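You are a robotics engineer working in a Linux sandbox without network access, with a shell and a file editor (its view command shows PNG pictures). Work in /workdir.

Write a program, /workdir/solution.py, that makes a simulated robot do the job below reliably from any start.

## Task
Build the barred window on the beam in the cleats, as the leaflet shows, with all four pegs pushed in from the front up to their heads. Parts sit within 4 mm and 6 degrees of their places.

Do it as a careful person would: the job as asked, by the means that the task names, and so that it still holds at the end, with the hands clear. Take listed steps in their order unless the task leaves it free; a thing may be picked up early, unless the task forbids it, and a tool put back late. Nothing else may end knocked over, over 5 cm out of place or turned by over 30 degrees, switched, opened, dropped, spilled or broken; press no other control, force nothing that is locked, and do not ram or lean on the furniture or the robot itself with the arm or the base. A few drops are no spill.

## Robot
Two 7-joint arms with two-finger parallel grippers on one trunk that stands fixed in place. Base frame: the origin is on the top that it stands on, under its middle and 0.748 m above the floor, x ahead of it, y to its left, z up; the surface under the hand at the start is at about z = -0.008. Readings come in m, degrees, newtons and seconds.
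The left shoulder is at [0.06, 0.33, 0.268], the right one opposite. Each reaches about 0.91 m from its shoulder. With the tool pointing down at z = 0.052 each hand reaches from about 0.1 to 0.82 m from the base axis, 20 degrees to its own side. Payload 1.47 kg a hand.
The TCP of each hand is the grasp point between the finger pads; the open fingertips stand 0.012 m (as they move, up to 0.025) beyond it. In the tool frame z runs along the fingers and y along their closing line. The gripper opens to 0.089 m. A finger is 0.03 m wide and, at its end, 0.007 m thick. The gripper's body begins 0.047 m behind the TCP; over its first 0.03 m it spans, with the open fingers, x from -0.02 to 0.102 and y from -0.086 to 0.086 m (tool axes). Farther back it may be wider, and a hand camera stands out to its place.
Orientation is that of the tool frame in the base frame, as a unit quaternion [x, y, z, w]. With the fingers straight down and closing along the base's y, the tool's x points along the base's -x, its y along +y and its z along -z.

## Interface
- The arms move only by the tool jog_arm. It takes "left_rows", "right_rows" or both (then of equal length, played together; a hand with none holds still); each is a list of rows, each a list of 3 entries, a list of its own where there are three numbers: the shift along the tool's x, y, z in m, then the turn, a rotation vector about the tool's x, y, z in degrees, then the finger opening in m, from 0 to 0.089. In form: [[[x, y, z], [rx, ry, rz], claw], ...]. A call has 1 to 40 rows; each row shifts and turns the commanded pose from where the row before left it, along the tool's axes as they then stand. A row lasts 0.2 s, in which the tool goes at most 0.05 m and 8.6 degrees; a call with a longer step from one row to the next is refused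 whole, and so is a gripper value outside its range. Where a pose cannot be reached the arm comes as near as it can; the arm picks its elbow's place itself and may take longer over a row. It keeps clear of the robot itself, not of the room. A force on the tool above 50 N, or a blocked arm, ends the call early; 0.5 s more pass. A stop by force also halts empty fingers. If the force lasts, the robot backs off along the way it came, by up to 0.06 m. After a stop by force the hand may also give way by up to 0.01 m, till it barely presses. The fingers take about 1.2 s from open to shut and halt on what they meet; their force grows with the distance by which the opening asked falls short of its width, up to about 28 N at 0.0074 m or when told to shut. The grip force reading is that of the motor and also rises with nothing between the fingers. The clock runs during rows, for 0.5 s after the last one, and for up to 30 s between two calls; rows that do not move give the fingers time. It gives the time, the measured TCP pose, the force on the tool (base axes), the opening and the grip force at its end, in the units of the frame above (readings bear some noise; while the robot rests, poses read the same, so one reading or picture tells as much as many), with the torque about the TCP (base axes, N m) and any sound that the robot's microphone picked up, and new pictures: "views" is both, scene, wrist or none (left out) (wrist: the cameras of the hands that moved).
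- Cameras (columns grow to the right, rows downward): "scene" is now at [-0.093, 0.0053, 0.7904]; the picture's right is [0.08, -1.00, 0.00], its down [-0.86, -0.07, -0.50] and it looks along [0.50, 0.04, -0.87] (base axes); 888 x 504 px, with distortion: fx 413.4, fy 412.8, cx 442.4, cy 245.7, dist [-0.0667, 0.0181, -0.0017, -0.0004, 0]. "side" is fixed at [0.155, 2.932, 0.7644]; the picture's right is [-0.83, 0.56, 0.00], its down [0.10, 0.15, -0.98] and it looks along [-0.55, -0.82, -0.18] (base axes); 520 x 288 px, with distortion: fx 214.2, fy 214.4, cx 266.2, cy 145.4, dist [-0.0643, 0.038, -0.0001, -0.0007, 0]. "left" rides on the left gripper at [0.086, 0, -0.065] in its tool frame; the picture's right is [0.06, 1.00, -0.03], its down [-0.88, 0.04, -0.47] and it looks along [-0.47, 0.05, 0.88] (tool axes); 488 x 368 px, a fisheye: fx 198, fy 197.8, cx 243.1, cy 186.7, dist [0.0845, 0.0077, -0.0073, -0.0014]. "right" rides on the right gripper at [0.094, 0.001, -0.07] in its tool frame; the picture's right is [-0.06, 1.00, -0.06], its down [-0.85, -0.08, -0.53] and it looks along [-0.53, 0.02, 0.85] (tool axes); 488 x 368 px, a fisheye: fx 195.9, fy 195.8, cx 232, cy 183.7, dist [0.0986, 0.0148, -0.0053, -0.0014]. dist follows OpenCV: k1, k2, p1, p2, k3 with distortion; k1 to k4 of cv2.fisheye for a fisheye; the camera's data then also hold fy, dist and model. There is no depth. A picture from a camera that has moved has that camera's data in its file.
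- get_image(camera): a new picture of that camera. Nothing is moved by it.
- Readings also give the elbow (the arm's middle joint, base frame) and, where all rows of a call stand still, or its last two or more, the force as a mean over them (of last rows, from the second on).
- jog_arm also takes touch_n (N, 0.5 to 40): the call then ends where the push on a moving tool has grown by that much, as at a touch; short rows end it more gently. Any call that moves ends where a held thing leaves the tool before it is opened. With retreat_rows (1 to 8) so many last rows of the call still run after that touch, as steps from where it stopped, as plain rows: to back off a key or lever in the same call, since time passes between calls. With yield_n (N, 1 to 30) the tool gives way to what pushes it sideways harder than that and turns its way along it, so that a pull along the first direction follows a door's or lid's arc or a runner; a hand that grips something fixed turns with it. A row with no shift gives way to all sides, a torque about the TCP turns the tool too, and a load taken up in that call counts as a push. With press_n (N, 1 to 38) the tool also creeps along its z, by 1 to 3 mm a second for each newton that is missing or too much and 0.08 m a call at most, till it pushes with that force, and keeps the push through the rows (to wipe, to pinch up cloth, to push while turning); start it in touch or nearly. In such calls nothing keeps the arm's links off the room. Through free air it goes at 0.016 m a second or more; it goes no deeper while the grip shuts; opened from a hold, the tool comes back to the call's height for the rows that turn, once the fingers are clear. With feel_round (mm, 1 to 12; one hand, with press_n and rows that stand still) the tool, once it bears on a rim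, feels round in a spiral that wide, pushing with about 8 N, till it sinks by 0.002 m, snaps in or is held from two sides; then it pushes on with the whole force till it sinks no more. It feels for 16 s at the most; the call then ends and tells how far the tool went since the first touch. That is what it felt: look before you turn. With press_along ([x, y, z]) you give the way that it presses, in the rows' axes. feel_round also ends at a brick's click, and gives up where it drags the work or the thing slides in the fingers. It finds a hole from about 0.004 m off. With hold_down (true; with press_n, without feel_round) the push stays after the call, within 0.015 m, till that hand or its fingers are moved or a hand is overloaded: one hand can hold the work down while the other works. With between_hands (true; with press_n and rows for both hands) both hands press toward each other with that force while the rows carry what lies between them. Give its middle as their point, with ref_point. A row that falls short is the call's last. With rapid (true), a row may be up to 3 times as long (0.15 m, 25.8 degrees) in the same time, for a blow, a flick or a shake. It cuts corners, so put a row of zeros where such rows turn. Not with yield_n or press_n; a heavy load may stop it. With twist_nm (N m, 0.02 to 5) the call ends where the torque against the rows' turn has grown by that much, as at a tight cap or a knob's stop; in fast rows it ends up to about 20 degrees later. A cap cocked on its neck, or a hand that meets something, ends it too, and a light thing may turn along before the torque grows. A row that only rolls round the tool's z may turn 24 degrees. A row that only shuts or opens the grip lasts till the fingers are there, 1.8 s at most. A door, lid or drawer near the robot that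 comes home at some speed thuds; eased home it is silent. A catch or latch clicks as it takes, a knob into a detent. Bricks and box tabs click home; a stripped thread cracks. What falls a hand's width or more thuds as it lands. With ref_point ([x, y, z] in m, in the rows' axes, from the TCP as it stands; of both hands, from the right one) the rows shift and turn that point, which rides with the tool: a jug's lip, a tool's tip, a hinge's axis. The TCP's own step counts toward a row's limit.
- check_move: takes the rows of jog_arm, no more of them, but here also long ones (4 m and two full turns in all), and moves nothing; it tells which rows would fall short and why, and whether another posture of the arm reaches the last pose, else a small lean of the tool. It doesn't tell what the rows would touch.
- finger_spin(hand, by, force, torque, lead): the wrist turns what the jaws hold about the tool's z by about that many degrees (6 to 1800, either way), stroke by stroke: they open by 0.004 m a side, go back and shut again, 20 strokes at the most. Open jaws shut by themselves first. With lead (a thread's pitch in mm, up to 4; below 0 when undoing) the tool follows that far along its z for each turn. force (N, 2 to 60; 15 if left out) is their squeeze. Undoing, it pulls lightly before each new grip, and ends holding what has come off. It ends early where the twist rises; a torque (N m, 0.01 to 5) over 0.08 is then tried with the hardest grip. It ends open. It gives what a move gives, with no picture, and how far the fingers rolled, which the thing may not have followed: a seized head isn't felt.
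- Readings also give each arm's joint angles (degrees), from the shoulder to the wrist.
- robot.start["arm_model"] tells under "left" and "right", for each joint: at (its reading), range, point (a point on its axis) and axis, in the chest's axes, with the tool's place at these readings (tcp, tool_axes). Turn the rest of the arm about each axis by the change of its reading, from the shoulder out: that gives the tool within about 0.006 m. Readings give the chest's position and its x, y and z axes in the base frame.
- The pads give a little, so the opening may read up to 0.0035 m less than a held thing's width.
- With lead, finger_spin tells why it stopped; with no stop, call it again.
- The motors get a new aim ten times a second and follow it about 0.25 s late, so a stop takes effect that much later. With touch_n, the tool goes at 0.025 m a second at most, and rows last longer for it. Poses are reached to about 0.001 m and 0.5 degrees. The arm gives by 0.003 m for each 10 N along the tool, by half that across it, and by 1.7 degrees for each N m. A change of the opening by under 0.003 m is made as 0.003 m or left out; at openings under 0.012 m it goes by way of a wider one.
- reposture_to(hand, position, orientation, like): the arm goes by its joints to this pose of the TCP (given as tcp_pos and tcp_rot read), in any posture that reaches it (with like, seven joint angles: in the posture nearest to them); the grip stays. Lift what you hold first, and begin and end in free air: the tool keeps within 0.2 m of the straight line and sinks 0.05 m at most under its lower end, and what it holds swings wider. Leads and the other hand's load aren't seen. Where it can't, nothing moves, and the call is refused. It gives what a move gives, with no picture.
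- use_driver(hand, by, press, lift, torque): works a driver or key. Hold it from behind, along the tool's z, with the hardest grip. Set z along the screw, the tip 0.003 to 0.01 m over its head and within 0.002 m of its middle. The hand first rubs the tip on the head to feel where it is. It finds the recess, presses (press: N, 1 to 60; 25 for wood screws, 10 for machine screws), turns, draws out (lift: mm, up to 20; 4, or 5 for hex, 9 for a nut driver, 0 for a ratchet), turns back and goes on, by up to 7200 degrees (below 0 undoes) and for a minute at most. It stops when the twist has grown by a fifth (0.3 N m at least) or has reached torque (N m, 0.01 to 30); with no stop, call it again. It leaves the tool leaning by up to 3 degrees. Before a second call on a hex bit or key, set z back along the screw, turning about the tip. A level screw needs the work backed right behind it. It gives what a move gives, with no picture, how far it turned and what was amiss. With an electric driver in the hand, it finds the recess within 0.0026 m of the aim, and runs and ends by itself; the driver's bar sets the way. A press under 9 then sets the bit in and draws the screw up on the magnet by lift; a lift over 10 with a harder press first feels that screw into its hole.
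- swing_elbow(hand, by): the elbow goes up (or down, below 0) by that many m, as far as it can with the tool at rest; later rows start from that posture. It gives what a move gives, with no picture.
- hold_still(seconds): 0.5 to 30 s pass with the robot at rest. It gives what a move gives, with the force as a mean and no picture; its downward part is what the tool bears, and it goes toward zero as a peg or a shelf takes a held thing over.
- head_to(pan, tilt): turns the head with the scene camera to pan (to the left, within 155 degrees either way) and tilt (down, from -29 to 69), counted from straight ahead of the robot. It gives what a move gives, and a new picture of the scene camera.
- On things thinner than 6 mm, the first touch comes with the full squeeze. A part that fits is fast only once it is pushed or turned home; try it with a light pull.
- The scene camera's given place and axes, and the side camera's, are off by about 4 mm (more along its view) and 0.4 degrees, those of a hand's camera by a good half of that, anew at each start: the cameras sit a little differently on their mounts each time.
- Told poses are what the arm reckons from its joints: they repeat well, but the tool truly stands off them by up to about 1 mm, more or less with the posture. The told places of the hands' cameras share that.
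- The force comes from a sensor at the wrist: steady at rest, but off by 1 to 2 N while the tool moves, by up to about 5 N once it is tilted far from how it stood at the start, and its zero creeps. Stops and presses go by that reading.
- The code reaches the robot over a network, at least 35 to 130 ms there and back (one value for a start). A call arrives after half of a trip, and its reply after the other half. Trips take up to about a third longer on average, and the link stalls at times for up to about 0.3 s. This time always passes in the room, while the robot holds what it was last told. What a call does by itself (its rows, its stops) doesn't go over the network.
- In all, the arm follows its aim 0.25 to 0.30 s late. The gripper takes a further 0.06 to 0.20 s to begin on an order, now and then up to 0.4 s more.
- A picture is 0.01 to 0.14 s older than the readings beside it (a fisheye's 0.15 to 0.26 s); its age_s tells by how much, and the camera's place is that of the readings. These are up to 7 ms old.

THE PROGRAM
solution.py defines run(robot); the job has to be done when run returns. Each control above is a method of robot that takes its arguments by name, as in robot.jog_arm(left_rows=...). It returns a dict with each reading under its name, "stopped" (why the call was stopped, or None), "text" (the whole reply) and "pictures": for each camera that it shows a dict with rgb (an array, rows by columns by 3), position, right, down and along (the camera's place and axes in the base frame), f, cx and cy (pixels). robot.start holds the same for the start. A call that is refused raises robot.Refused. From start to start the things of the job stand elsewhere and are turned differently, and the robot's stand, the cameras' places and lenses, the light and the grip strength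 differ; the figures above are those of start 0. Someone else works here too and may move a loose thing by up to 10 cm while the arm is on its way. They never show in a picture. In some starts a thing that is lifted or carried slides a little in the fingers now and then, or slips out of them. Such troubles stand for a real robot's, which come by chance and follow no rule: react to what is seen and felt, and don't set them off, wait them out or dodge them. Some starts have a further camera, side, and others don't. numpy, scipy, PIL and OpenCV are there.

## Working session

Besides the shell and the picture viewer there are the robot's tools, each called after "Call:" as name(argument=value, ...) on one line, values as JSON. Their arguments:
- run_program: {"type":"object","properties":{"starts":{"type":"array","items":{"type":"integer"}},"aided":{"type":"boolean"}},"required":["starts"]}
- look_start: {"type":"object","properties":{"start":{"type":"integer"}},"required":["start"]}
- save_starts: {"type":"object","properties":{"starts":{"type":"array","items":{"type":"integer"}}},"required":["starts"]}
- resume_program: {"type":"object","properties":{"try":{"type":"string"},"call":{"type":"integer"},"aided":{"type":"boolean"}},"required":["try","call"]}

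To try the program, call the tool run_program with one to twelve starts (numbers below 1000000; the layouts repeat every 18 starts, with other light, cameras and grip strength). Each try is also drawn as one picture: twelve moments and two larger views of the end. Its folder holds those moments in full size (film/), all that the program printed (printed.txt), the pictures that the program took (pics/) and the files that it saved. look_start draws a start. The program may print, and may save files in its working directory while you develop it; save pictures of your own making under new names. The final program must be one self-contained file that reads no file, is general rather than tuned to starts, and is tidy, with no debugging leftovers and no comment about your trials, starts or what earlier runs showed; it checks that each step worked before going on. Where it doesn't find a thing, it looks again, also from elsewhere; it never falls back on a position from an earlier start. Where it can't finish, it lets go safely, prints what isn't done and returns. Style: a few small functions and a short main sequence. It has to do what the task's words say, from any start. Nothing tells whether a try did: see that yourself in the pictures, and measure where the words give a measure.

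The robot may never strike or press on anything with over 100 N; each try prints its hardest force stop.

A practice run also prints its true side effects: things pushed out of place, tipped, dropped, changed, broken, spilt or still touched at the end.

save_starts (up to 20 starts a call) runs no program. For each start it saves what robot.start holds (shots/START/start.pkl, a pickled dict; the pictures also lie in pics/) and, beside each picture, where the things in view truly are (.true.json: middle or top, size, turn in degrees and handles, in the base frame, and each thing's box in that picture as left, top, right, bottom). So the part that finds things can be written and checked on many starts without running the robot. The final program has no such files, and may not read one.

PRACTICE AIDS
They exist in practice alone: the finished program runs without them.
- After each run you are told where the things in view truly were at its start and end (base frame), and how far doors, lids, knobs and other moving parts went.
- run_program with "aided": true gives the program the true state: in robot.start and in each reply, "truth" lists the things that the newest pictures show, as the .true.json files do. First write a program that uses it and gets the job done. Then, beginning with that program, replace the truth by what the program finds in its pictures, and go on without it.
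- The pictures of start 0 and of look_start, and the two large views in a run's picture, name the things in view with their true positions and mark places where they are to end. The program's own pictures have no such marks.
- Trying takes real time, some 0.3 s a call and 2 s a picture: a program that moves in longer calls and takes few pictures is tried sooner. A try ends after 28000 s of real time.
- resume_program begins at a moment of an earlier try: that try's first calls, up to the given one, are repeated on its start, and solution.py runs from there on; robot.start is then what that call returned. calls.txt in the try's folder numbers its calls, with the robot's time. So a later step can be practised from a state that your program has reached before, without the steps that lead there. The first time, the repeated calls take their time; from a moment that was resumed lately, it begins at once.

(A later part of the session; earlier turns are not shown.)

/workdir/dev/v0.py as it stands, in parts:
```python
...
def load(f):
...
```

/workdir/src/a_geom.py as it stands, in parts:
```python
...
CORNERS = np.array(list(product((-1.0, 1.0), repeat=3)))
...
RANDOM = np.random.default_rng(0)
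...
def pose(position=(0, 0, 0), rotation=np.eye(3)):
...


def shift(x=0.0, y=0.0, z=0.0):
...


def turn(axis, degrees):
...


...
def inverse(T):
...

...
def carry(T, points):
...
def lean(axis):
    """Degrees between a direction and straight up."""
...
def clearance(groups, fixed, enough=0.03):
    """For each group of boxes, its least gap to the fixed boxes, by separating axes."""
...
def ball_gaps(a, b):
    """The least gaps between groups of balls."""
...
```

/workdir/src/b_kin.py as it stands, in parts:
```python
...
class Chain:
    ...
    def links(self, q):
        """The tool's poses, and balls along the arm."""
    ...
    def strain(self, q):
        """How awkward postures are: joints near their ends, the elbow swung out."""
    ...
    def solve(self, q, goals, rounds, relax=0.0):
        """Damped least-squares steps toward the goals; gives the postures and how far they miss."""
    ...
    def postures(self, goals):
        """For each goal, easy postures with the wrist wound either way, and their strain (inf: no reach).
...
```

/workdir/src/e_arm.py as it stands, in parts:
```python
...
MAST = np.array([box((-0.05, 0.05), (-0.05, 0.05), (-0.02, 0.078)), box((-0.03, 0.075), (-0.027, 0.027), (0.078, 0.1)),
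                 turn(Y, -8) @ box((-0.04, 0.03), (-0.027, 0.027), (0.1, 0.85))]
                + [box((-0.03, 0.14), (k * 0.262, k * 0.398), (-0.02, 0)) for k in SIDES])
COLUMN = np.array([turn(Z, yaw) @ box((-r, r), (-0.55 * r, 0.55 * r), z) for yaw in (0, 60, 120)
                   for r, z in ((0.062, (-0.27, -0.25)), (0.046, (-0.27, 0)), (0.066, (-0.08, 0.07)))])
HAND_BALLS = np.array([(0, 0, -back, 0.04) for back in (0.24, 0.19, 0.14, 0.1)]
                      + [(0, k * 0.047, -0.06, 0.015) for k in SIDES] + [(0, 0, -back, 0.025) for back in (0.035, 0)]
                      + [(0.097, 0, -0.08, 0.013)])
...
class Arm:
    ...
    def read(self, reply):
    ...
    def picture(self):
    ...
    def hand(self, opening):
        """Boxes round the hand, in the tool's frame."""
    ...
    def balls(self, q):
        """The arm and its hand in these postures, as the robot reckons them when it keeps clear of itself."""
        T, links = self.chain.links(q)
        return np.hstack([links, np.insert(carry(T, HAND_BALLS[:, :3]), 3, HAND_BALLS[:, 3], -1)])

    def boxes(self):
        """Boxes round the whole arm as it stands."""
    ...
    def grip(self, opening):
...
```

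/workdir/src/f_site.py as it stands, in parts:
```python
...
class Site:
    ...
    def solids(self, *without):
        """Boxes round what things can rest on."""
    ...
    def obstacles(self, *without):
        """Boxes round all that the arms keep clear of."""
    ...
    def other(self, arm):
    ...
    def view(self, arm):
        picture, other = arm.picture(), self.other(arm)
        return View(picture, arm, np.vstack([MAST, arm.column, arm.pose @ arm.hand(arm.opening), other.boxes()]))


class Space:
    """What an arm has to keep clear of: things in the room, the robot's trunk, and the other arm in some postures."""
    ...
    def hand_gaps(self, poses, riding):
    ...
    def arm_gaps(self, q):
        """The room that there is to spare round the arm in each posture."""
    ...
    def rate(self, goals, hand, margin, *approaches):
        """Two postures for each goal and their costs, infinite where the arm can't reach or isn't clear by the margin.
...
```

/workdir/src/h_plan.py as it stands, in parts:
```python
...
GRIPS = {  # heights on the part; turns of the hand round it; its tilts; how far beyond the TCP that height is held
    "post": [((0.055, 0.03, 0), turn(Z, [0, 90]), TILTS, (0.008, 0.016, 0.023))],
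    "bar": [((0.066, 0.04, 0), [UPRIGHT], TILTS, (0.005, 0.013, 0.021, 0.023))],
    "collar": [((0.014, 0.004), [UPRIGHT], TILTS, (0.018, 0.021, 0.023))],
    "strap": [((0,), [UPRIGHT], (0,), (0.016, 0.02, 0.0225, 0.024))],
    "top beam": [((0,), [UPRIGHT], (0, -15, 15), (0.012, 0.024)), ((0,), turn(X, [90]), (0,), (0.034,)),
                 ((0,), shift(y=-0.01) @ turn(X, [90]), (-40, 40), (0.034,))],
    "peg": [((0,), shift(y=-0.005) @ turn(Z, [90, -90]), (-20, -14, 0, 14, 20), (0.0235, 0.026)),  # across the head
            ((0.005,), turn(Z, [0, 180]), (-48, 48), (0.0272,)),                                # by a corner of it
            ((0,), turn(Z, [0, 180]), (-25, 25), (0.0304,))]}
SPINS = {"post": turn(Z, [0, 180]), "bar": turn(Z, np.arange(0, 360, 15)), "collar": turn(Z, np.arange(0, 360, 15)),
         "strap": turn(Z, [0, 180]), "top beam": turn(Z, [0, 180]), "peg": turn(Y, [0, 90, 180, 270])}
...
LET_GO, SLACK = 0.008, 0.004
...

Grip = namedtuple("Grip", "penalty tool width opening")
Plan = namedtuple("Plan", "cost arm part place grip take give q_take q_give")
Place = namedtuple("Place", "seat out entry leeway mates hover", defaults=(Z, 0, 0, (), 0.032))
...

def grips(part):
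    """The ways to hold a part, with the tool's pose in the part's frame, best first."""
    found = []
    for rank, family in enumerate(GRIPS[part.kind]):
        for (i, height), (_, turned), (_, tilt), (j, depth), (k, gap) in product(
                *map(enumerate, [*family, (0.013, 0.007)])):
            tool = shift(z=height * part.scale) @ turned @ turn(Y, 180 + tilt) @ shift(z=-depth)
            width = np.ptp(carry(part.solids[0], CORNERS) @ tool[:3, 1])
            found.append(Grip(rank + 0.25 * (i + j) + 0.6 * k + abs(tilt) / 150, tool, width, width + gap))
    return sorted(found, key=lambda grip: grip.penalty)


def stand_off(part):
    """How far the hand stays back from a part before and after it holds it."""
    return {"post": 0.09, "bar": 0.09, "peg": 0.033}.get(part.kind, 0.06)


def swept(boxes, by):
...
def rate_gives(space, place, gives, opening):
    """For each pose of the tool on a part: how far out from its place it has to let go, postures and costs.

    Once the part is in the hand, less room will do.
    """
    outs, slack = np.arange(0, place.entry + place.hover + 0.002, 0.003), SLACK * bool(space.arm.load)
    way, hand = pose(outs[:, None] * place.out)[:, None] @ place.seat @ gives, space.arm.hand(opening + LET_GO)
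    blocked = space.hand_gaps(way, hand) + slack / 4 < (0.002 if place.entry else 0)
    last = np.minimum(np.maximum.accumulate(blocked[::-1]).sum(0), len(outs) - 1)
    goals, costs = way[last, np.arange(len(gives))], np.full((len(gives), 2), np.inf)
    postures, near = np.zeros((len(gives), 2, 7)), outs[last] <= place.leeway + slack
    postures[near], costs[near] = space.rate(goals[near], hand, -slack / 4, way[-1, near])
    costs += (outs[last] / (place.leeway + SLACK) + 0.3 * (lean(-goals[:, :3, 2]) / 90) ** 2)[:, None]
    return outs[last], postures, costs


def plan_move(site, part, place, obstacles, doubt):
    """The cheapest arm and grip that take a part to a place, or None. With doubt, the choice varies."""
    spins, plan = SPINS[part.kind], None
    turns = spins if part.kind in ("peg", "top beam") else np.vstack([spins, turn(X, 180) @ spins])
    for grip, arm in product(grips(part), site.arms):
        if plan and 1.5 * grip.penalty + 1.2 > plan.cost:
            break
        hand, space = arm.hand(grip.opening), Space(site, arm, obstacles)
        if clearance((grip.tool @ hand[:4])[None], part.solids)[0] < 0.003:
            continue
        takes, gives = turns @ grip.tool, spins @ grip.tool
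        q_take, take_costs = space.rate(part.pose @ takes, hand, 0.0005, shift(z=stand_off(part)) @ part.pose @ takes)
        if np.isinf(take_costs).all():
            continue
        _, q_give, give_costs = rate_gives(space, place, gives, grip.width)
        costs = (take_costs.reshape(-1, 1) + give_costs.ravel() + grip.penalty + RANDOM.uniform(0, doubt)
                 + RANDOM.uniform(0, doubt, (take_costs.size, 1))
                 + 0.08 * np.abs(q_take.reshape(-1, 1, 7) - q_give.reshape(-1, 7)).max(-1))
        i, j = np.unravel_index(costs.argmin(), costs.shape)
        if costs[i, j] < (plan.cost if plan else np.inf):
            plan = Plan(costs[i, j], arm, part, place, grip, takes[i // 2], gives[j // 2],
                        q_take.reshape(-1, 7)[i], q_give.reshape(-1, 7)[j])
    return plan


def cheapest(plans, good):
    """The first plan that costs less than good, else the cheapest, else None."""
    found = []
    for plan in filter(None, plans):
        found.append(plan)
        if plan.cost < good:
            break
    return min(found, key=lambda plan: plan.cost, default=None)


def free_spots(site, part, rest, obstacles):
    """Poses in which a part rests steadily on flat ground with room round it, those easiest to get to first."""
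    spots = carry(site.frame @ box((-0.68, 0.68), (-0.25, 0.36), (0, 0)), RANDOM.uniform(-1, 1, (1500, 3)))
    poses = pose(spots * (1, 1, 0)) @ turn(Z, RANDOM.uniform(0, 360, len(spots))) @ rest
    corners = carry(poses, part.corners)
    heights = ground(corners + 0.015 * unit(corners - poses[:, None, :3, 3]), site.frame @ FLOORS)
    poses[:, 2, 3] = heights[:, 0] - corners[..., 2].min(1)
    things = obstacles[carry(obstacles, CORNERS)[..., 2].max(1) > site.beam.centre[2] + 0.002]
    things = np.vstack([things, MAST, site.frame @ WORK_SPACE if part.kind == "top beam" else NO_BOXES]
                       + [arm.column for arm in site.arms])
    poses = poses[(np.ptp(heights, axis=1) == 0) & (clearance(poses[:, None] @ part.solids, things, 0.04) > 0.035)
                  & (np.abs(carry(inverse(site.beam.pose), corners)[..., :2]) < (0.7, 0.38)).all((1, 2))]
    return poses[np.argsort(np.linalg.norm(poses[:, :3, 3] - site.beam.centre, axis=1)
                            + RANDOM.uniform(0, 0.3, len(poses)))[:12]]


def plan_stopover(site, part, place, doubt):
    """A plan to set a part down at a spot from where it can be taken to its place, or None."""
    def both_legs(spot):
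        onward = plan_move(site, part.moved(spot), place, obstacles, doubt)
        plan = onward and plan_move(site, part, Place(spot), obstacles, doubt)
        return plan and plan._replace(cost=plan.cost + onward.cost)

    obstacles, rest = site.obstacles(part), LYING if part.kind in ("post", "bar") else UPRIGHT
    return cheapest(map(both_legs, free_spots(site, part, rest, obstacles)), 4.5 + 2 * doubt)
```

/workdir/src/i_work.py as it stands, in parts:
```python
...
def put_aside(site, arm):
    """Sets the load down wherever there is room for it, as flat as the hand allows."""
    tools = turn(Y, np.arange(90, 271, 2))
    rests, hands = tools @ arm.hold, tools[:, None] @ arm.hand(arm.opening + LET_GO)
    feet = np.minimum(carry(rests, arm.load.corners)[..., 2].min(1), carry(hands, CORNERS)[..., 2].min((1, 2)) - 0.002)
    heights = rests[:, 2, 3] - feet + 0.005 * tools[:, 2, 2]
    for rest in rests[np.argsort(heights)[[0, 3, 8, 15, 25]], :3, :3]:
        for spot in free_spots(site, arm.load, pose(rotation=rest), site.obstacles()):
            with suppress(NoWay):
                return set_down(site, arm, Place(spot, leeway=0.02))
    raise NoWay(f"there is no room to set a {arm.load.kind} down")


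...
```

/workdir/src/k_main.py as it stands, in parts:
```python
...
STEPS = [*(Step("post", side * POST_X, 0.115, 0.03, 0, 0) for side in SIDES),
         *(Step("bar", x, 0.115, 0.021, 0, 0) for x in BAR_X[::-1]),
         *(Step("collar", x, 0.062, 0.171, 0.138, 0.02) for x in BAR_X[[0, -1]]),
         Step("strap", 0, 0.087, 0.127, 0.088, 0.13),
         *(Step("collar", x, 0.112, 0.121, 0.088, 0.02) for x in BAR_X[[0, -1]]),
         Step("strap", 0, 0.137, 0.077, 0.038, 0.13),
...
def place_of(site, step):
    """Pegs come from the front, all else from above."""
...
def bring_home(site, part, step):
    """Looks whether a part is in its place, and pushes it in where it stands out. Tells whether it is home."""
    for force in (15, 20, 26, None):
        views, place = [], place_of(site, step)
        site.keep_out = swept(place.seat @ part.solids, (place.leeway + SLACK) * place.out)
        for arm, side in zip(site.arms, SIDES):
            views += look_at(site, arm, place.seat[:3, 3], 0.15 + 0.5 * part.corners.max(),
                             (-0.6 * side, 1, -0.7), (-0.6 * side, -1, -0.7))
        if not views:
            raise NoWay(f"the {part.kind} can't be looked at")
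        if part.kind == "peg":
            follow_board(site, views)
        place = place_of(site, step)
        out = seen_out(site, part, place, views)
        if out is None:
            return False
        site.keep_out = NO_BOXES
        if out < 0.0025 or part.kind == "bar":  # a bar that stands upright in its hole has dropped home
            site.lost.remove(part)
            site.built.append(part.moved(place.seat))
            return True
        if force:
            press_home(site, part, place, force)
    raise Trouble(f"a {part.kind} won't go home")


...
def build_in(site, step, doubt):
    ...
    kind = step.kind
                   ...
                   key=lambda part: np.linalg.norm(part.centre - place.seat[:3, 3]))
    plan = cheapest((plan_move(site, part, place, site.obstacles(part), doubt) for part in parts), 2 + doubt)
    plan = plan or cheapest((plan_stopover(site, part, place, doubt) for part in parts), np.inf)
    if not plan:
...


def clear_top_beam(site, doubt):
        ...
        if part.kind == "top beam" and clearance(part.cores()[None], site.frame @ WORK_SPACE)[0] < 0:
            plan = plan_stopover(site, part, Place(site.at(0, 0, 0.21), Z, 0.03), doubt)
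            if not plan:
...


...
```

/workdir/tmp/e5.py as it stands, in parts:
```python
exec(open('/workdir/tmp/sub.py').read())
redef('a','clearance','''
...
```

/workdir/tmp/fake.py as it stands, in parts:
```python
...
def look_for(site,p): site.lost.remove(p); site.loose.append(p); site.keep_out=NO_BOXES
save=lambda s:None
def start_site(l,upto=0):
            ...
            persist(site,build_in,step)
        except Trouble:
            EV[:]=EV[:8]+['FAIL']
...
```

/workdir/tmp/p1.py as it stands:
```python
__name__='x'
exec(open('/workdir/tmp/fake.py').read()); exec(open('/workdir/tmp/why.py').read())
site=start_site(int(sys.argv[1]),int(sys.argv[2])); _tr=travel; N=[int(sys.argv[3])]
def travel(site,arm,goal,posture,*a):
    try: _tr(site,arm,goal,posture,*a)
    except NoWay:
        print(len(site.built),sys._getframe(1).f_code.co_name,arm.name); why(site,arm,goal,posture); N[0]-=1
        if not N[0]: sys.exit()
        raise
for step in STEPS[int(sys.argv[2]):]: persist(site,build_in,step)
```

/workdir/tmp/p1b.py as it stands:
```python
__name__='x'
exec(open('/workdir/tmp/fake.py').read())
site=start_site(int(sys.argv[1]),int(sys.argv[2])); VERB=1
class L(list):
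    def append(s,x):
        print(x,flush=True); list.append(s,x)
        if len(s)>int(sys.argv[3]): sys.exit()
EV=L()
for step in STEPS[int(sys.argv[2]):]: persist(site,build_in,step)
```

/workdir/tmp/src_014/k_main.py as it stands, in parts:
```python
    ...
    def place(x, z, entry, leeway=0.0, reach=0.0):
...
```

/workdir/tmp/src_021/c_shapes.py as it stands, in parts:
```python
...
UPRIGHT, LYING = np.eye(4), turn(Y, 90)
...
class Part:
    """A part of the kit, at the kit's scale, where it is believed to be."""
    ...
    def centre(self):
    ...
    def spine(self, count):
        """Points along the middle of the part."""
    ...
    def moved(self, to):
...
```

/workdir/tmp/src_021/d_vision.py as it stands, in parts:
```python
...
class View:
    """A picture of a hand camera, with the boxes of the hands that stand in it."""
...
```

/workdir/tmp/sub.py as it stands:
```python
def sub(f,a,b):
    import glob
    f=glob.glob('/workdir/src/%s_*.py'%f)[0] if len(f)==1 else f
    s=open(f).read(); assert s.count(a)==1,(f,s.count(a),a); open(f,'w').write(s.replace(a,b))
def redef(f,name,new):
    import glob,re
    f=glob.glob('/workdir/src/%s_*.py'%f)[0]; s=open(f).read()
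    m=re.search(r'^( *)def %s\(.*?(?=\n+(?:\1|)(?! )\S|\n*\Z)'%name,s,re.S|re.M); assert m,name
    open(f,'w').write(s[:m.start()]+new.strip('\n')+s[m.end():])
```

```bash
cd /workdir && export OMP_NUM_THREADS=1; cat > tmp/p4.py <<'E'
__name__='x'
exec(open('/workdir/tmp/fake.py').read())
for l in map(int,sys.argv[1:]):
    site=start_site(l,15); out='%d'%l; W=inverse(site.beam.pose)
    for part in site.loose:
        out+=' | (%.2f %.2f %.0f)'%(*part.centre[:2],np.degrees(np.arctan2(*(W@part.pose)[:2,1]))); res={}
        for g in grips(part):
            for arm in site.arms:
                sp=Space(site,arm,site.obstacles(part)); T=part.pose@SPINS['peg']@g.tool; q,c=sp.rate(T,arm.hand(g.opening),0.0005,shift(z=.033)@T)
                fam=0 if abs(g.tool[0,1])>.9 else 1 if abs(g.tool[2,2])<.8 else 2
                k=arm.name[0]+str(fam)+('' if fam else 'h' if g.tool[1,0]<0 else 't')
                if c.min()<res.get(k,99): res[k]=c.min()
        out+=''.join(' %s:%.0f'%(k,v) for k,v in sorted(res.items()) if k[1]<'2')
    print(out.replace('0.','.'))
E
python tmp/p4.py $(seq 0 17)
```

```text
0 | (.21 -.05 -28) l0h:1 l0t:1 r0h:1 r0t:1 | (.21 .09 89) | (.20 .02 10) l0h:1 l0t:1 l1:1 r0h:1 r0t:1 r1:1 | (.20 .16 57)
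1 | (.18 .12 -26) l0h:1 l0t:1 r0h:1 r0t:1 | (.17 .06 -4) l0h:1 l0t:1 l1:3 r0h:1 r0t:1 r1:1 | (.18 .26 12) | (.20 .17 -63) l0h:2 l0t:2 r0h:2 r0t:2
2 | (.29 -.26 -8) l0h:1 r0h:2 | (.28 -.20 19) l0h:1 l0t:1 r0h:1 r0t:2 | (.25 -.09 12) l0h:1 l0t:1 l1:1 r0h:1 r0t:1 r1:2 | (.27 -.15 4) l0h:1 l0t:1 r0h:1
3 | (.26 -.06 -49) l0h:1 l0t:1 l1:1 r0h:1 r0t:1 r1:1 | (.24 .01 -8) l0h:1 l0t:1 l1:3 r0h:1 r0t:1 r1:1 | (.22 .16 92) l0h:2 l0t:2 l1:1 r0h:1 r0t:1 r1:2 | (.22 .07 -5) l0h:1 l0t:1 r0h:1 r0t:1
4 | (.23 .21 -10) l0h:2 l0t:4 r0h:1 r0t:1 | (.23 .17 50) l0h:2 l0t:2 r0h:1 r0t:1 | (.21 .04 -5) l0h:1 l0t:1 l1:2 r0h:1 r1:2 | (.23 .08 -100) l0h:1 l0t:1 r0h:1 r0t:1
5 | (.24 -.09 54) l0h:1 l0t:1 r0h:1 r0t:1 | (.30 -.29 -52) l0h:1 l0t:1 l1:1 r0h:2 r0t:2 | (.26 -.16 -9) l0h:1 r0h:1 | (.28 -.24 -75) l0h:1 l0t:1 r0h:1 r0t:1
6 | (.29 .24 -3) l0h:1 l0t:2 l1:1 r0h:1 r0t:1 | (.26 .16 -66) | (.22 .15 1) l0h:1 l0t:1 l1:3 r0h:1 r0t:1 | (.18 .08 -8) l0h:1 l0t:2 l1:2 r0h:1 r0t:1 r1:3
7 | (.23 -.05 63) l0h:1 l0t:1 l1:2 r0h:1 r0t:1 r1:2 | (.19 -.25 -8) l0h:2 r0h:4 | (.21 -.16 58) l0h:1 l0t:1 r0h:1 r0t:1 | (.22 -.11 23) l0h:1 l0t:1 r0h:1
8 | (.24 .24 -25) | (.23 .30 -19) l0h:4 r0h:2 | (.24 .20 68) l0h:1 l0t:1 r0h:1 r0t:1 | (.23 .13 39) l0h:1 l0t:2 r0h:1 r0t:1
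9 | (.23 -.20 -42) l0h:1 l0t:1 l1:1 r0h:2 r0t:2 r1:1 | (.26 -.26 -71) l0h:2 l0t:2 r0h:6 r0t:2 | (.27 -.36 -43) l0h:3 l0t:3 r0h:2 r0t:1 | (.26 -.30 -25) l0h:1 l0t:1 r0h:2 r0t:2
10 | (.23 -.01 -12) l0h:1 l0t:1 l1:1 r0h:1 r0t:1 r1:1 | (.23 -.04 46) | (.24 .03 -46) l0h:1 l0t:1 r0h:2 r0t:3 r1:1 | (.22 -.13 -174) l0t:1 r0t:1
11 | (.26 -.21 -50) l0h:1 l0t:1 r0h:2 r0t:2 | (.25 -.25 15) l0h:1 l0t:1 r0h:2 r0t:2 r1:2 | (.28 -.37 -3) r0h:2 r0t:2 | (.26 -.21 -48) l0h:1 l1:1 r0h:3 r1:1
12 | (.26 -.04 42) l0h:2 l0t:2 l1:1 r0h:1 r0t:1 r1:5 | (.20 .11 4) l0h:1 l0t:1 l1:2 r0h:1 r0t:1 r1:2 | (.24 .04 -96) l0h:1 l0t:2 r0h:1 r0t:1 | (.23 -.01 -15) l0h:1 l0t:1 l1:3 r0h:1 r0t:1 r1:1
13 | (.26 .16 -5) l0h:1 l0t:2 l1:2 r0h:1 | (.25 .12 43) l0h:2 l0t:2 l1:1 r0h:1 r0t:1 r1:1 | (.24 -.01 -5) l0h:1 l0t:1 l1:2 r0h:1 r0t:1 r1:1 | (.26 .03 -42) l0h:1 l0t:1 r0h:2 r1:1
14 | (.19 .12 16) l0h:2 l0t:2 r0h:1 r0t:1 | (.22 .04 -78) | (.19 .19 31) l0h:4 r0h:1 | (.21 .01 -5) l0h:1 l0t:1 r0h:1 r0t:1
15 | (.24 -.00 -0) l0h:1 l0t:1 l1:1 r0h:1 r1:1 | (.25 .04 -0) l0h:1 l0t:1 l1:1 r0h:1 r1:1 | (.26 .08 -0) l0h:1 l0t:1 l1:1 r0h:1 r1:2 | (.26 .12 -0) l0h:1 l0t:1 l1:1 r0h:1 r1:2
16 | (.22 -.23 62) l0h:2 l0t:2 r0h:2 r0t:2 | (.24 -.31 5) r1:1 | (.24 -.38 -18) r0h:2 r0t:2 | (.26 -.43 25) r0h:2 r0t:2 r1:1
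17 | (.24 .34 32) l0h:3 l1:2 r0h:1 r1:2 | (.22 .24 20) l0h:4 l1:1 r0h:2 r1:2 | (.24 .28 -24) l0h:4 l1:2 r0h:2 | (.23 .18 39) l0h:2 l1:1 r0h:1 r1:1
```

```bash
cd /workdir && export OMP_NUM_THREADS=1; cat > tmp/e6.py <<'E'
exec(open('/workdir/tmp/sub.py').read())
sub('h','Grip = namedtuple("Grip", "penalty tool width opening")','Grip = namedtuple("Grip", "penalty tool width opening askew")')
redef('h','grips','''
def grips(part):
    """The ways to hold a part, with the tool's pose in the part's frame, best first.

    A peg may be taken a little askew across its head: it rolls flat against the pads.
    """
    found = []
    for rank, family in enumerate(GRIPS[part.kind]):
        rolls = (0, -12, 12) if part.kind == "peg" and not rank else (0,)
        for (i, height), (_, turned), (_, tilt), (j, depth), (k, gap), (_, roll) in product(
                *map(enumerate, [*family, (0.013, 0.007), rolls])):
            tool = shift(z=height * part.scale) @ turned @ turn(Y, 180 + tilt) @ shift(z=-depth)
            width = np.ptp(carry(part.solids[0], CORNERS) @ tool[:3, 1])
            penalty = rank + 0.25 * (i + j) + 0.6 * k + abs(tilt) / 150 + abs(roll) / 20
            found.append(Grip(penalty, tool, width, width + gap, turn(Y, roll)))
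    return sorted(found, key=lambda grip: grip.penalty)
''')
sub('h','''        takes, gives = turns @ grip.tool, spins @ grip.tool
''','''        takes, gives = turns @ grip.askew @ grip.tool, spins @ grip.tool
''')
sub('h','''    costs += (outs[last] / (place.leeway + SLACK) + 0.3 * (lean(-goals[:, :3, 2]) / 90) ** 2)[:, None]
''','''    crossing = np.maximum(0, goals[:, 1, 2] * np.sign(space.arm.chain.shoulder[1]))  # shuts the other hand's camera out
    costs += (outs[last] / (place.leeway + SLACK) + 0.3 * (lean(-goals[:, :3, 2]) / 90) ** 2 + crossing)[:, None]
''')
sub('h','''    return cheapest(map(both_legs, free_spots(site, part, rest, obstacles)), 4.5 + 2 * doubt)''','''    if plan_move(site, part, Place(part.pose), obstacles, 0):
        return cheapest(map(both_legs, free_spots(site, part, rest, obstacles)), 4.5 + 2 * doubt)''')
E
python tmp/e6.py; (timeout 1500 python tmp/fake.py 0 1 2 3 4 5 6 7 8 > tmp/o1.txt 2>&1 &) ; (timeout 1500 python tmp/fake.py 9 10 11 12 13 14 15 16 17 > tmp/o2.txt 2>&1 &); sleep 570; cut -c1-900 tmp/o1.txt tmp/o2.txt
```

```text
0 n=19: | 0po R0.1(0,0) NOWAY left NOWAY left | 2ba L2.1(0,0)stop L0.8(0,0)x | 3ba L0.3(1,0) NOWAY right | 5ba L0.5(1,0) NOWAY right | 15pe R2.8(20,20) NOWAY left | 16pe R3.4(14,20) NOWAY left NOWAY left | 17pe R2.0(3,0) rx | 18pe R3.0(6,0) NOWAY left 92s
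9 n=19: | 0po R0.4(0,0)x NOWAY left | 4ba L0.2(0,0) NOWAY right | 5ba L0.2(0,0)x | 6ba L0.2(0,0) NOWAY right | 7ba L0.2(0,0)xxxx | 12co L3.1(31,30) | 15pe L2.9(13,14)x | 16pe R4.4(48,42,g1.3) NOWAY leftx | 18pe R3.7(3,0)xxxxxxx 122s
10 n=19: | 0po R0.1(0,0) NOWAY left rx rx | 2ba L1.5(0,0)stop L0.2(0,0)xx NOWAY right | 4ba L0.2(0,0)x NOWAY right | 6ba L0.2(0,0) NOWAY right | 15pe L3.0(13,14)xx | 17pe L2.0(2,0) rxxxxx NOWAY rightxxxx | 18pe L2.4(22,14)x 128s
11 n=19: | 4ba L0.3(0,0) STOP | 6ba L0.2(1,0) NOWAY right | 7ba L0.2(0,0) NOWAY right NOWAY right NOWAY right rx rx NOWAY right NO WATCHERx NOWAY right | 15pe L2.2(10,20) rx NOWAY rightxx NOWAY rightxxx NOWAY rightxx NOWAY rightxxxxxxx NOWAY rightxxxxxxx NOWAY rightxxxxxx NOWAY left | 16pe R4.6(15,14) 110s
12 n=19: | 3ba L0.2(0,0) NOWAY right | 4ba R0.6(0,0) NOWAY left | 11co R1.3(2,0)x | 15pe R2.5(21,20) rx rx rx r | 17pe R2.0(3,0) rx rx | 18pe R2.1(8,14)x rx 88s
13 n=19: | 2ba L1.8(0,0)stop L0.3(0,0)x | 5ba L0.3(0,0) rx NOWAY right | 15pe R2.5(19,20) NOWAY left NOWAY left | 16pe L2.5(21,20)xxx 83s
```

```bash
cd /workdir && export OMP_NUM_THREADS=1; pkill -f tmp/fake.py; sed -i 's/^save=lambda s:None/save=lambda s:None\n_eh=empty_hands\ndef empty_hands(site):\n    if sum(e[0]=="!" for e in EV)>2: raise TimeoutError\n    _eh(site)/; s/except Trouble:/except (Trouble,TimeoutError):/' tmp/fake.py; (timeout 200 python tmp/p1b.py 1 15 24 > tmp/o1.txt 2>&1 &); timeout 200 python tmp/p1b.py 14 15 24 > tmp/o2.txt 2>&1; cut -c1-150 tmp/o1.txt | tail -24; echo; cut -c1-150 tmp/o2.txt | tail -24; python tmp/p2.py 1 7 11 12 13 14 15 16 17
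```

```text
!no peg can be gripped

!no peg can be gripped
1 | (.24 .32) l1:2.9 | (.25 .01) r1:2.0 l1:2.2 | (.24 .32) l0:1.2 l2:2.2 | (.25 .01) r0:.9 l0:1.0
7 | (.29 .01) l0:1.3 r0:1.5 | (.25 -.31) | (.29 .01) l0:.9 r0:1.0 | (.25 -.31) r0:1.2 l0:2.8
11 | (.29 -.11) l0:1.4 r0:1.6 | (.36 -.43) r1:1.5 r0:2.5 | (.29 -.11) r0:.9 l0:1.0 | (.36 -.43) r0:.9 l0:1.9
12 | (.26 .19) r0:1.4 l0:2.0 | (.33 -.12) l0:1.3 r0:1.5 | (.26 .19) r0:.9 l0:1.0 | (.33 -.12) r0:.9 l0:1.0
13 | (.32 .22) r0:1.3 l1:1.6 | (.29 -.09) l0:1.2 r0:1.3 | (.32 .22) r0:1.0 l0:1.0 | (.29 -.09) l0:1.0 r0:1.0
14 | (.24 .25) | (.28 -.05) l0:1.2 r0:1.3 | (.24 .25) r0:1.0 l0:1.1 | (.28 -.05) r0:1.0 l0:1.0
15 | (.34 .21) r0:1.2 l1:1.6 | (.29 -.10) l0:1.2 r0:1.4 | (.34 .21) l0:1.0 r0:1.0 | (.29 -.10) l0:1.0 r0:1.0
16 | (.27 -.17) l0:1.5 r0:2.1 | (.34 -.48) r0:1.6 r1:1.5 | (.27 -.17) l0:1.0 r0:1.0 | (.34 -.48) r0:.9 r2:1.4
17 | (.30 .40) l1:1.7 | (.28 .09) r0:1.2 l0:1.4 | (.30 .40) l0:1.0 r2:1.4 | (.28 .09) l0:1.0 r0:1.0
```

```bash
cd /workdir && export OMP_NUM_THREADS=1; cat > tmp/p5.py <<'E'
__name__='x'
exec(open('/workdir/tmp/fake.py').read())
def many(sp,T,T2):
    ch=sp.arm.chain; q=RANDOM.uniform(ch.low,ch.high,(300,7)); q,miss=ch.solve(q,T,40); q=q[miss<.001]
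    if not len(q): return '-'
    q2,m=ch.solve(q,T2,5); g=np.where(m<.002,np.minimum(sp.arm_gaps(q),sp.arm_gaps(q2)),-1); k=(np.minimum(g,.02)-.003*ch.strain(q)).argmax()
    return '%.0f %s'%(1000*g[k],np.degrees(q[k]).round().astype(int)) if g[k]>-.01 else '-'
for l,k in eval(sys.argv[1]):
    site=start_site(l,15); part=Part('peg',None,site.beam.scale); place=place_of(site,STEPS[k]); W=inverse(site.beam.pose); print('LAYOUT',l,place.seat[:2,3].round(3),place.out.round(2))
    tools=[('A%d/%d'%(z,t),shift(y=-.005)@turn(Z,z)@turn(Y,180+t)@shift(z=-.0235)) for z in (90,-90) for t in range(-80,81,10)]
    tools+=[('C%d/%d'%(z,t),turn(Z,z)@turn(Y,180+t)@shift(z=-.0304)) for z in (0,180) for t in (-65,-50,-40,-25,0,25,40,50,65)]
    for n,tool in tools:
        T,T2=(pose(o*place.out)@place.seat@tool for o in (place.leeway+.002,place.entry+.004)); out=''
        for arm in site.arms:
            sp=Space(site,arm,site.obstacles(*site.loose)); hg=sp.hand_gaps(np.array([T,T2]),arm.hand(.023)).min()
            if hg>-0.002:
                r=many(sp,T,T2)
                if r!='-': out+=' %s hand %.0f arm %s now %.1f'%(arm.name[0],1000*hg,r,sp.rate(T[None],arm.hand(.023),-.002,T2[None])[1].min())
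        if out: print(n,'cam',(W@T)[:3,0].round(1),' '.join(out.split()))
E
python tmp/p5.py "[(1,15),(7,16),(14,15)]"
```

```text
LAYOUT 1 [0.242 0.325] [-1.   -0.02  0.  ]
C180/40 cam [ 0.8 -0.   0.6] l hand 4 arm 9 [ -47 -20 3 174 34 60 -160] now 2.1
C180/50 cam [ 0.6 -0.   0.8] l hand 4 arm 16 [ -39 -5 -12 167 32 64 -167] now 1.7
LAYOUT 7 [ 0.253 -0.311] [-0.99  0.1  -0.  ]
C0/40 cam [-0.8  0.   0.6] r hand 4 arm 4 [ -53 19 -4 156 -143 -45 3] now inf
C0/50 cam [-0.6 -0.   0.8] r hand 4 arm 8 [ -44 32 -17 151 -137 -55 -10] now 2.2
C0/65 cam [-0.4  0.   0.9] r hand -2 arm 12 [ -91 14 32 161 31 67 -169] now 2.5
C180/-40 cam [ 0.8 -0.  -0.6] r hand 4 arm 4 [ 4 37 -62 161 -121 -66 155] now inf
LAYOUT 14 [0.24  0.249] [-0.99 -0.13 -0.  ]
C180/50 cam [ 0.6 -0.   0.8] l hand 2 arm -7 [ -50 30 -9 163 -130 -44 -17] now 3.8
```

```bash
cd /workdir && export OMP_NUM_THREADS=1; cat > tmp/p6.py <<'E'
exec(open('/workdir/tmp/p5.py').read().split('for l,k in')[0])
for l,k in [(14,15),(7,16),(1,15),(4,15),(8,15),(9,16),(17,15)]:
    site=start_site(l,15); place=place_of(site,STEPS[k]); W=inverse(site.beam.pose); print('LAYOUT',l,place.seat[:2,3].round(3),place.out.round(2))
    for z,t in [(z,t) for z in(90,-90) for t in(-12,12)]:
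        tool=shift(y=-.005)@turn(Z,z)@turn(Y,180+t)@shift(z=-.0235)
        T,T2=(pose(o*place.out)@place.seat@tool for o in (place.leeway+.002,place.entry+.004))
        if (W@T)[1,0]>0 or (W@T)[1,2]<0: continue
        for arm in site.arms:
            sp=Space(site,arm,site.obstacles(*site.loose)); out=arm.name[0]
            for P in (T,T2):
                H=P@arm.hand(.023); c=clearance(H[:,None],sp.boxes); i=c.argmin(); j=clearance(sp.boxes[:,None],H[[i]]).argmin()
                out+=' gap %.0f box %d vs %s;'%(1000*c[i],i,sp.boxes[j,:3,3].round(2))
            ch=arm.chain; q=RANDOM.uniform(ch.low,ch.high,(300,7)); q,miss=ch.solve(q,T2,40); ok_=miss<.001
            if ok_.any():
                q=q[ok_]; g=sp.arm_gaps(q); b=arm.balls(q[[g.argmax()]])[0]
                out+=' arm %.0f %s'%(1000*g.max(),np.degrees(q[g.argmax()]).round())
                out+=' ball %d'%np.argmin([ball_gaps(x[None],np.vstack([sp.balls,arm.stem])) if n>12 else 1 for n,x in enumerate(b)])
            else: out+=' miss %.0f'%(1000*miss.min())
            print(' '.join(out.split()))
E
python tmp/p6.py
```

```text
LAYOUT 14 [0.24  0.249] [-0.99 -0.13 -0.  ]
l gap -8 box 1 vs [0.06 0.33 0.26]; gap -14 box 1 vs [0.06 0.33 0.26]; arm 6 [ 86. -17. -13. 173. 143. -26. 116.] ball 18
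r gap -8 box 1 vs [0.06 0.33 0.26]; gap -14 box 1 vs [0.06 0.33 0.26]; arm 6 [-109. -34. -169. 103. -27. 43. -87.] ball 18
LAYOUT 7 [ 0.253 -0.311] [-0.99  0.1  -0.  ]
l gap -20 box 1 vs [ 0.06 -0.33 0.26]; gap -37 box 1 vs [ 0.06 -0.33 0.26]; arm -44 [ 111. 53. -41. 83. 25. 52. -117.] ball 26
r gap -20 box 1 vs [ 0.06 -0.33 0.26]; gap -37 box 1 vs [ 0.06 -0.33 0.26]; arm -43 [-128. 29. 172. 178. 150. -27. 76.] ball 26
LAYOUT 1 [0.242 0.325] [-1.   -0.02  0.  ]
l gap -34 box 3 vs [0.06 0.33 0.13]; gap -48 box 3 vs [0.06 0.33 0.13]; miss 2
r gap -35 box 3 vs [0.06 0.33 0.13]; gap -45 box 3 vs [0.06 0.33 0.13]; arm -72 [ 110. 57. -42. 75. 27. 57. -111.] ball 26
LAYOUT 4 [0.304 0.267] [-0.99  0.14 -0.  ]
l gap 6 box 2 vs [0.33 0.26 0.11]; gap 16 box 3 vs [0.06 0.33 0.13]; arm -3 [ -1. -14. 16. 164. -172. -18. -1.] ball 26
r gap 6 box 2 vs [0.33 0.26 0.11]; gap 12 box 3 vs [0.06 0.33 0.13]; arm -3 [-97. -43. 171. 87. -8. 50. -90.] ball 26
LAYOUT 8 [0.306 0.375] [-1.    0.03 -0.  ]
l gap 8 box 2 vs [0.34 0.37 0.12]; gap 19 box 3 vs [0.06 0.33 0.13]; arm 1 [ 164. 15. 172. 165. -171. -20. -33.] ball 26
r gap 8 box 2 vs [0.34 0.37 0.12]; gap 8 box 3 vs [0.06 0.33 0.13]; miss 1
LAYOUT 9 [ 0.353 -0.407] [-0.97 -0.23 -0.  ]
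l gap 8 box 2 vs [ 0.38 -0.4 0.12]; gap 19 box 8 vs [ 0.38 -0.23 -0.02]; miss 47
r gap 8 box 2 vs [ 0.38 -0.4 0.12]; gap 19 box 8 vs [ 0.38 -0.23 -0.02]; arm 30 [ 28. -88. -86. 173. -87. 77. -172.] ball 15
LAYOUT 17 [0.304 0.399] [-1.    0.08 -0.  ]
l gap 6 box 2 vs [0.33 0.4 0.12]; gap 17 box 1 vs [0.06 0.33 0.26]; arm 23 [ 150. 12. 172. 163. -162. -21. -59.] ball 26
r gap 6 box 2 vs [0.33 0.4 0.12]; gap 17 box 1 vs [0.06 0.33 0.26]; miss 22
```

```bash
cd /workdir && export OMP_NUM_THREADS=1; python - <<'E'
exec(open('/workdir/tmp/sub.py').read())
sub('e','(0.066, (-0.08, 0.07))','(0.05, (-0.08, 0.05))')
sub('e','''        T, links = self.chain.links(q)
        return np.hstack([links, np.insert(carry(T, HAND_BALLS[:, :3]), 3, HAND_BALLS[:, 3], -1)])''','''        (T, links), riding = self.chain.links(q), HAND_BALLS
        if self.load:
            riding = np.vstack([riding, np.insert(carry(self.hold, self.load.spine(7)), 3, 0.01, -1)])
        return np.hstack([links, np.insert(carry(T, riding[:, :3]), 3, riding[:, 3], -1)])''')
sub('e','"""The arm and its hand in these postures, as the robot reckons them when it keeps clear of itself."""','"""The arm with its hand and load in these postures, much as the robot reckons when it keeps clear of itself."""')
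E
cat > tmp/p7.py <<'E'
__name__='x'
exec(open('/workdir/tmp/fake.py').read())
for l,k in [(1,15),(7,16),(14,15)]:
    site=start_site(l,15); place=place_of(site,STEPS[k]); part=site.loose[0]; W=inverse(site.beam.pose)
    for g in grips(part):
        if g.opening-g.width>.01 and g.askew[0,0]==1:
            for arm in site.arms:
                c=[rate_gives(Space(site,arm,o),place,SPINS['peg']@g.tool,g.width)[2].min() for o in (site.obstacles(*site.loose),site.obstacles(part))]
                if min(c)<99: print(l,arm.name,round(g.penalty,2),np.round(c,1))
    t=time.time()
    for s in free_spots(site,part,UPRIGHT,site.obstacles(part))[:6]:
        p=plan_move(site,part.moved(s),place,site.obstacles(part),0); print(s[:2,3].round(2),p and round(p.cost,1),end='; ')
    print(time.time()-t,[bool(plan_move(site,p,Place(p.pose),site.obstacles(p),0)) for p in site.loose])
E
python tmp/p7.py
```

```text
1 left 1.32 [2.9 2.9]
[0.35 0.2 ] None; [0.35 0.17] None; [0.39 0.28] None; [0.35 0.03] None; [0.44 0.17] None; [0.13 0.2 ] None; 7.958720922470093 [True, True, True, True]
[ 0.42 -0.18] None; [ 0.15 -0.1 ] None; [ 0.4  -0.31] None; [ 0.39 -0.03] None; [ 0.38 -0.29] None; [ 0.14 -0.11] None; 14.306156396865845 [True, True, True, True]
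[0.13 0.05] None; [0.35 0.2 ] None; [0.37 0.07] None; [0.13 0.05] None; [0.12 0.17] None; [0.11 0.16] None; 11.763801574707031 [True, True, True, True]
```

```bash
cd /workdir && export OMP_NUM_THREADS=1; cat > tmp/e7.py <<'E'
exec(open('/workdir/tmp/sub.py').read())
sub('h','((0.005,), turn(Z, [0, 180]), (-48, 48), (0.0272,)),   ','((0.0074,), turn(Z, [0, 180]), (-52, 52), (0.0261,)),  ')
sub('h','(-20, -14, 0, 14, 20)','(-20, -12, 0, 12, 20)')
redef('h','plan_move','''
def plan_move(site, part, start, place, doubt, hopeless):
    """The cheapest arm and grip that take a part from a pose to a place, or None. With doubt, the choice varies.

    Grips that fail at either end are noted in the set hopeless, and are not tried there again.
    """
    spins, spaces, plan = SPINS[part.kind], [Space(site, arm, site.obstacles(part)) for arm in site.arms], None
    turns = spins if part.kind in ("peg", "top beam") else np.vstack([spins, turn(X, 180) @ spins])
    for (number, grip), space in product(enumerate(grips(part)), spaces):
        if plan and 1.5 * grip.penalty + 1.2 > plan.cost:
            break
        hand, ends = space.arm.hand(grip.opening), [(number, space.arm, end.tobytes()) for end in (start, place.seat)]
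        if hopeless.intersection(ends) or clearance((grip.tool @ hand[:4])[None], part.solids)[0] < 0.003:
            continue
        takes, gives = turns @ grip.askew @ grip.tool, spins @ grip.tool
        q_take, take_costs = space.rate(start @ takes, hand, 0.0005, shift(z=stand_off(part)) @ start @ takes)
        _, q_give, give_costs = rate_gives(space, place, gives, grip.width)
        hopeless.update(end for end, costs in zip(ends, (take_costs, give_costs)) if np.isinf(costs).all())
        costs = (take_costs.reshape(-1, 1) + give_costs.ravel() + grip.penalty + RANDOM.uniform(0, doubt)
                 + RANDOM.uniform(0, doubt, (take_costs.size, 1))
                 + 0.08 * np.abs(q_take.reshape(-1, 1, 7) - q_give.reshape(-1, 7)).max(-1))
        i, j = np.unravel_index(costs.argmin(), costs.shape)
        if costs[i, j] < (plan.cost if plan else np.inf):
            plan = Plan(costs[i, j], space.arm, part, place, grip, takes[i // 2], gives[j // 2],
                        q_take.reshape(-1, 7)[i], q_give.reshape(-1, 7)[j])
    return plan
''')
redef('h','plan_stopover','''
def plan_stopover(site, part, place, doubt, hopeless):
    """A plan to set a part down at a spot from where it can be taken to its place, or None."""
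    def both_legs(spot):
        plan = plan_move(site, part, part.pose, Place(spot), doubt, hopeless)
        onward = plan and plan_move(site, part, spot, place, doubt, hopeless)
        return onward and plan._replace(cost=plan.cost + onward.cost)

    spots = free_spots(site, part, LYING if part.kind in ("post", "bar") else UPRIGHT)
    return cheapest(map(both_legs, spots), 4.5 + 2 * doubt)
''')
sub('h','''        if plan.cost < good:''','''        if plan.cost < good or len(found) == 6:''')
sub('h','else the cheapest, else None','else the cheapest of the first few, else None')
sub('h','def free_spots(site, part, rest, obstacles):','def free_spots(site, part, rest):')
sub('h','''    things = obstacles[''','''    obstacles = site.obstacles(part)
    things = obstacles[''')
sub('h','len(poses)))[:12]]','len(poses)))[:40]]')
sub('i','free_spots(site, arm.load, pose(rotation=rest), site.obstacles()):','free_spots(site, arm.load, pose(rotation=rest))[:15]:')
sub('k','''    plan = cheapest((plan_move(site, part, place, site.obstacles(part), doubt) for part in parts), 2 + doubt)
    plan = plan or cheapest((plan_stopover(site, part, place, doubt) for part in parts), np.inf)''','''    plan = cheapest((plan_move(site, part, part.pose, place, doubt, hopeless) for part in parts), 2 + doubt)
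    plan = plan or cheapest((plan_stopover(site, part, place, doubt, hopeless) for part in parts), np.inf)''')
sub('k','''    place = place_of(site, step)
    parts = sorted''','''    place, hopeless = place_of(site, step), set()
    parts = sorted''')
sub('k','Z, 0.03), doubt)','Z, 0.03), doubt, set())')
E
python tmp/e7.py; cat > tmp/p7.py <<'E'
__name__='x'
exec(open('/workdir/tmp/fake.py').read())
for l,k in [(1,15),(7,16),(14,15)]:
    site=start_site(l,15); place=place_of(site,STEPS[k]); part=site.loose[0]; W=inverse(site.beam.pose)
    for g in grips(part):
        if g.opening-g.width>.01 and g.askew[0,0]==1:
            for arm in site.arms:
                sp=Space(site,arm,site.obstacles(part)); o,q,c=rate_gives(sp,place,SPINS['peg']@g.tool,g.width)
                if c.min()<99: q=q.reshape(-1,7)[c.argmin()]; print(l,arm.name,round(g.penalty,2),np.round(c.min(),1),np.degrees(q).round(),sp.arm_gaps(q[None]))
    t=time.time(); p=plan_stopover(site,part,place,0,set()); print(p and (p.cost,p.place.seat[:3,3]),time.time()-t)
E
python tmp/p7.py
```

```text
1 left 1.35 2.8 [ -46.   -3.   -3.  165.   35.   66. -167.] [0.03]
(np.float64(7.903917684262069), array([0.1077, 0.1445, 0.003 ])) 30.87624168395996
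7 right 1.35 3.4 [ -43.   -6.   -5.  168.   41.   64. -165.] [0.03]
(np.float64(8.37953185704665), array([0.2382, 0.0669, 0.0139])) 33.18422603607178
None 36.308995962142944
```

```bash
cd /workdir && export OMP_NUM_THREADS=1; cat > tmp/p8.py <<'E'
__name__='x'
exec(open('/workdir/tmp/fake.py').read())
site=start_site(14,15); place=place_of(site,STEPS[15]); W=inverse(site.beam.pose); print(site.beam.scale)
for name,tool,arm in [('A',shift(y=-.005)@turn(Z,z)@turn(Y,180+t)@shift(z=-.0235),site.arms[1]) for z in(90,-90) for t in(-12,12)]+[('C',shift(z=.007)@turn(Z,z)@turn(Y,180+t)@shift(z=-.0261),site.arms[0]) for z in(0,180) for t in(-52,52)]:
    T=pose(np.outer([place.leeway,place.entry,place.entry+.009],place.out))@place.seat@tool
    if name=='A' and ((W@T[0])[1,0]>0 or (W@T[0])[1,2]<0) or name=='C' and (W@T[0])[0,2]<0: continue
    sp=Space(site,arm,site.obstacles(*site.loose)); out=name
    for P in T:
        H=P@arm.hand(.023); c=clearance(H[:,None],sp.boxes); i=c.argmin(); j=clearance(sp.boxes[:,None],H[[i]]).argmin()
        out+=' gap %.0f box %d vs %s;'%(1000*c[i],i,sp.boxes[j,:3,3].round(2))
    q,s=arm.chain.postures(T); print(out,s.round(1).ravel(),(1000*sp.arm_gaps(q.reshape(-1,7))).round(),np.degrees(q[0,0]).round())
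E
python tmp/p8.py
```

```text
0.9275126194524069
A gap 3 box 2 vs [0.27 0.25 0.11]; gap 3 box 1 vs [0.06 0.33 0.25]; gap -0 box 1 vs [0.06 0.33 0.25]; [ 0. inf  0. inf  0. inf] [ 16. -29.   8. -20.   4. -23.] [ 82.  34.  -3. 102. -15.  41. -96.]
C gap -33 box 3 vs [0.25 0.42 0.02]; gap -33 box 3 vs [0.25 0.42 0.02]; gap -24 box 3 vs [0.25 0.42 0.02]; [1.6 1.6 1.7 0.7 1.7 0.7] [-41. -40.  -4.  -4. -11. -11.] [-98. -34.  71. 178.  70.  87.   2.]
C gap 4 box 6 vs [0.29 0.1  0.02]; gap 7 box 2 vs [0.25 0.42 0.02]; gap 6 box 11 vs [0.06 0.33 0.13]; [0.6 2.1 0.6 2.9 1.4 2.2] [  9.   9.  -4. -54. -11. -11.] [ -53.   32.   -6.  161. -131.  -45.  -15.]
```

```bash
cd /workdir && export OMP_NUM_THREADS=1; python - <<'E'
exec(open('/workdir/tmp/sub.py').read())
sub('e','(0.046, (-0.27, 0)), (0.05, (-0.08, 0.05))','(0.046, (-0.27, -0.05))')
sub('f','''        picture, other = arm.picture(), self.other(arm)
        return View(picture, arm, np.vstack([MAST, arm.column, arm.pose @ arm.hand(arm.opening), other.boxes()]))''','''        return View(arm.picture(), arm, np.vstack([MAST] + [each.boxes() for each in self.arms]))''')
E
(timeout 1500 python tmp/fake.py 1 2 3 4 5 6  > tmp/o1.txt 2>&1 &) ; (timeout 1500 python tmp/fake.py 14 7 8 15 16 17 > tmp/o2.txt 2>&1 &); sleep 575; cut -c1-900 tmp/o1.txt tmp/o2.txt | sed 's/NOWAY /N/g'
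```

```text
1 n=19: | 3ba L0.5(0,0) Nright | 15pe R10.0(26,25,g2.2)stop Nright !there is no free way R10.0(26,25,g2.2)stop Nright !there is no free way R11.8(26,25,g2.2)stop Nright FAIL | 16pe R4.4(52,52,g1.3)xx rxxxxxx Nleftxx Nrightxxx Nrightx Nrightxxxxx Nrightxx | 17pe R3.2(14,0) | 18pe R4.5(26,25,g2.2) Nright !there is no free way R4.8(26,25,g2.2) Nright !there is no free way R5.8(26,25,g2.2) Nright FAIL 153s
2 n=19: | 2ba R2.1(1,0)stop L0.6(1,0) STOP | 3ba L0.3(0,0)xxx | 6ba L0.2(0,0) Nright rxxxxx Nright | 14to R0.8(0,0) r | 16pe L2.8(21,20)xxxxxxx Nleft !the peg can't be brought to its place as it is held L4.1(21,20)xx Nleft !the peg can't be brought to its place as it is held L5.7(13,12) | 17pe !no peg can be gripped !no peg can be gripped !no peg can be gripped FAIL | 18pe !no peg can be gripped !no peg can be gripped !no peg can be gripped FAIL 150s
3 n=19: | 6ba L0.2(1,0)x | 7ba L0.7(0,0)x Nright | 9co L1.5(1,0)xxxx Nright | 11co R1.5(14,15) Nleft | 15pe R2.6(20,20) Nleft Nleft | 18pe R2.6(16,12)x 128s
14 n=19: | 0po L1.7(59,15)x | 4ba L1.1(1,0) Nright | 7ba L0.3(4,0) Nright | 11co R1.3(6,0)x Nleft | 15pe R3.9(13,12) Nleft | 16pe R3.7(14,12) | 17pe R2.3(2,0)x 98s
7 n=19: | 2ba R2.0(15,15)stop L0.3(1,0) Nrightx Nright | 3ba L0.2(0,0)x Nrightxxx Nrightx Nright | 5ba L0.2(1,0)x | 6ba L0.2(0,0) Nright | 7ba L0.2(0,0)x Nright | 11co R3.2(33,30) | 15pe L2.7(18,20)xx | 16pe R7.1(52,52,g1.3)xxxx | 17pe L2.3(13,12)xxxx | 18pe L4.4(26,25,g2.2) Nright Nright 301s
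8 n=19: | 15pe L5.6(52,52,g1.3)x Nright Nright Nright Nright Nrightxxxxx Nleft Nright Nright 97s
```

```bash
cd /workdir && export OMP_NUM_THREADS=1; sleep 200; cut -c1-700 tmp/o1.txt tmp/o2.txt | sed 's/NOWAY /N/g' | grep -E "^(4|5|6|15|16|17) "; timeout 300 python tmp/p1.py 1 15 1
```

```text
4 n=19: | 2ba L1.8(0,0)stop L0.4(1,0) Nright | 4ba L0.2(0,0) Nright | 5ba L0.3(1,0)xx | 14to L0.8(0,0) Nright | 15pe R5.1(14,12)xxxxxxx FAIL | 16pe R7.5(17,12)stop R8.5(0,0)stop !no peg can be gripped !no peg can be gripped !no peg can be gripped FAIL | 17pe !no peg can be gripped !no peg can be gripped !no peg can be gripped FAIL | 18pe !no peg can be gripped !no peg can be gripped !no peg can be gripped FAIL 273s
15 n=19: | 3ba L0.2(0,0) Nright | 6ba L0.2(1,0)xx | 11co R4.6(1,90) | 12co !no collar can be gripped !no collar can be gripped !no collar can be gripped FAIL | 15pe R2.4(20,20)x Nright !the peg can't be brought to its place as it is held L3.6(12,12) STOP | 16pe L2.5(20,20)xxxxxx Nright | 17pe L1.8(0,0)xxx | 18pe !no peg can be gripped !no peg can be gripped !no peg can be gripped FAIL 267s
15 bring right
from [ 62.  26.  14. 122. -32.   8.  25.] [0.17 0.25 0.07] to [  77.   15.    3.  138.   49.   33. -122.] [0.09 0.1  0.06] other [-52.  14. -10.  77.   2.  90.  -2.] [0.33 0.8  0.37]
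0 True gap 0.001 at 13/23 box 27 91 [0.2  0.17 0.01] room -0.01
0.18 True gap -0.036 at 15/39 box 74 91 [0.11 0.29 0.27] room -0.046
0.26 True gap -0.035 at 20/53 box 76 91 [0.12 0.3  0.33] room -0.041
0.33 True gap -0.027 at 8/65 box 74 91 [0.11 0.29 0.27] room -0.03
0.38 True gap -0.027 at 8/71 box 74 91 [0.11 0.29 0.27] room -0.028
0.44 True gap -0.027 at 8/81 box 74 91 [0.11 0.29 0.27] room -0.029
```

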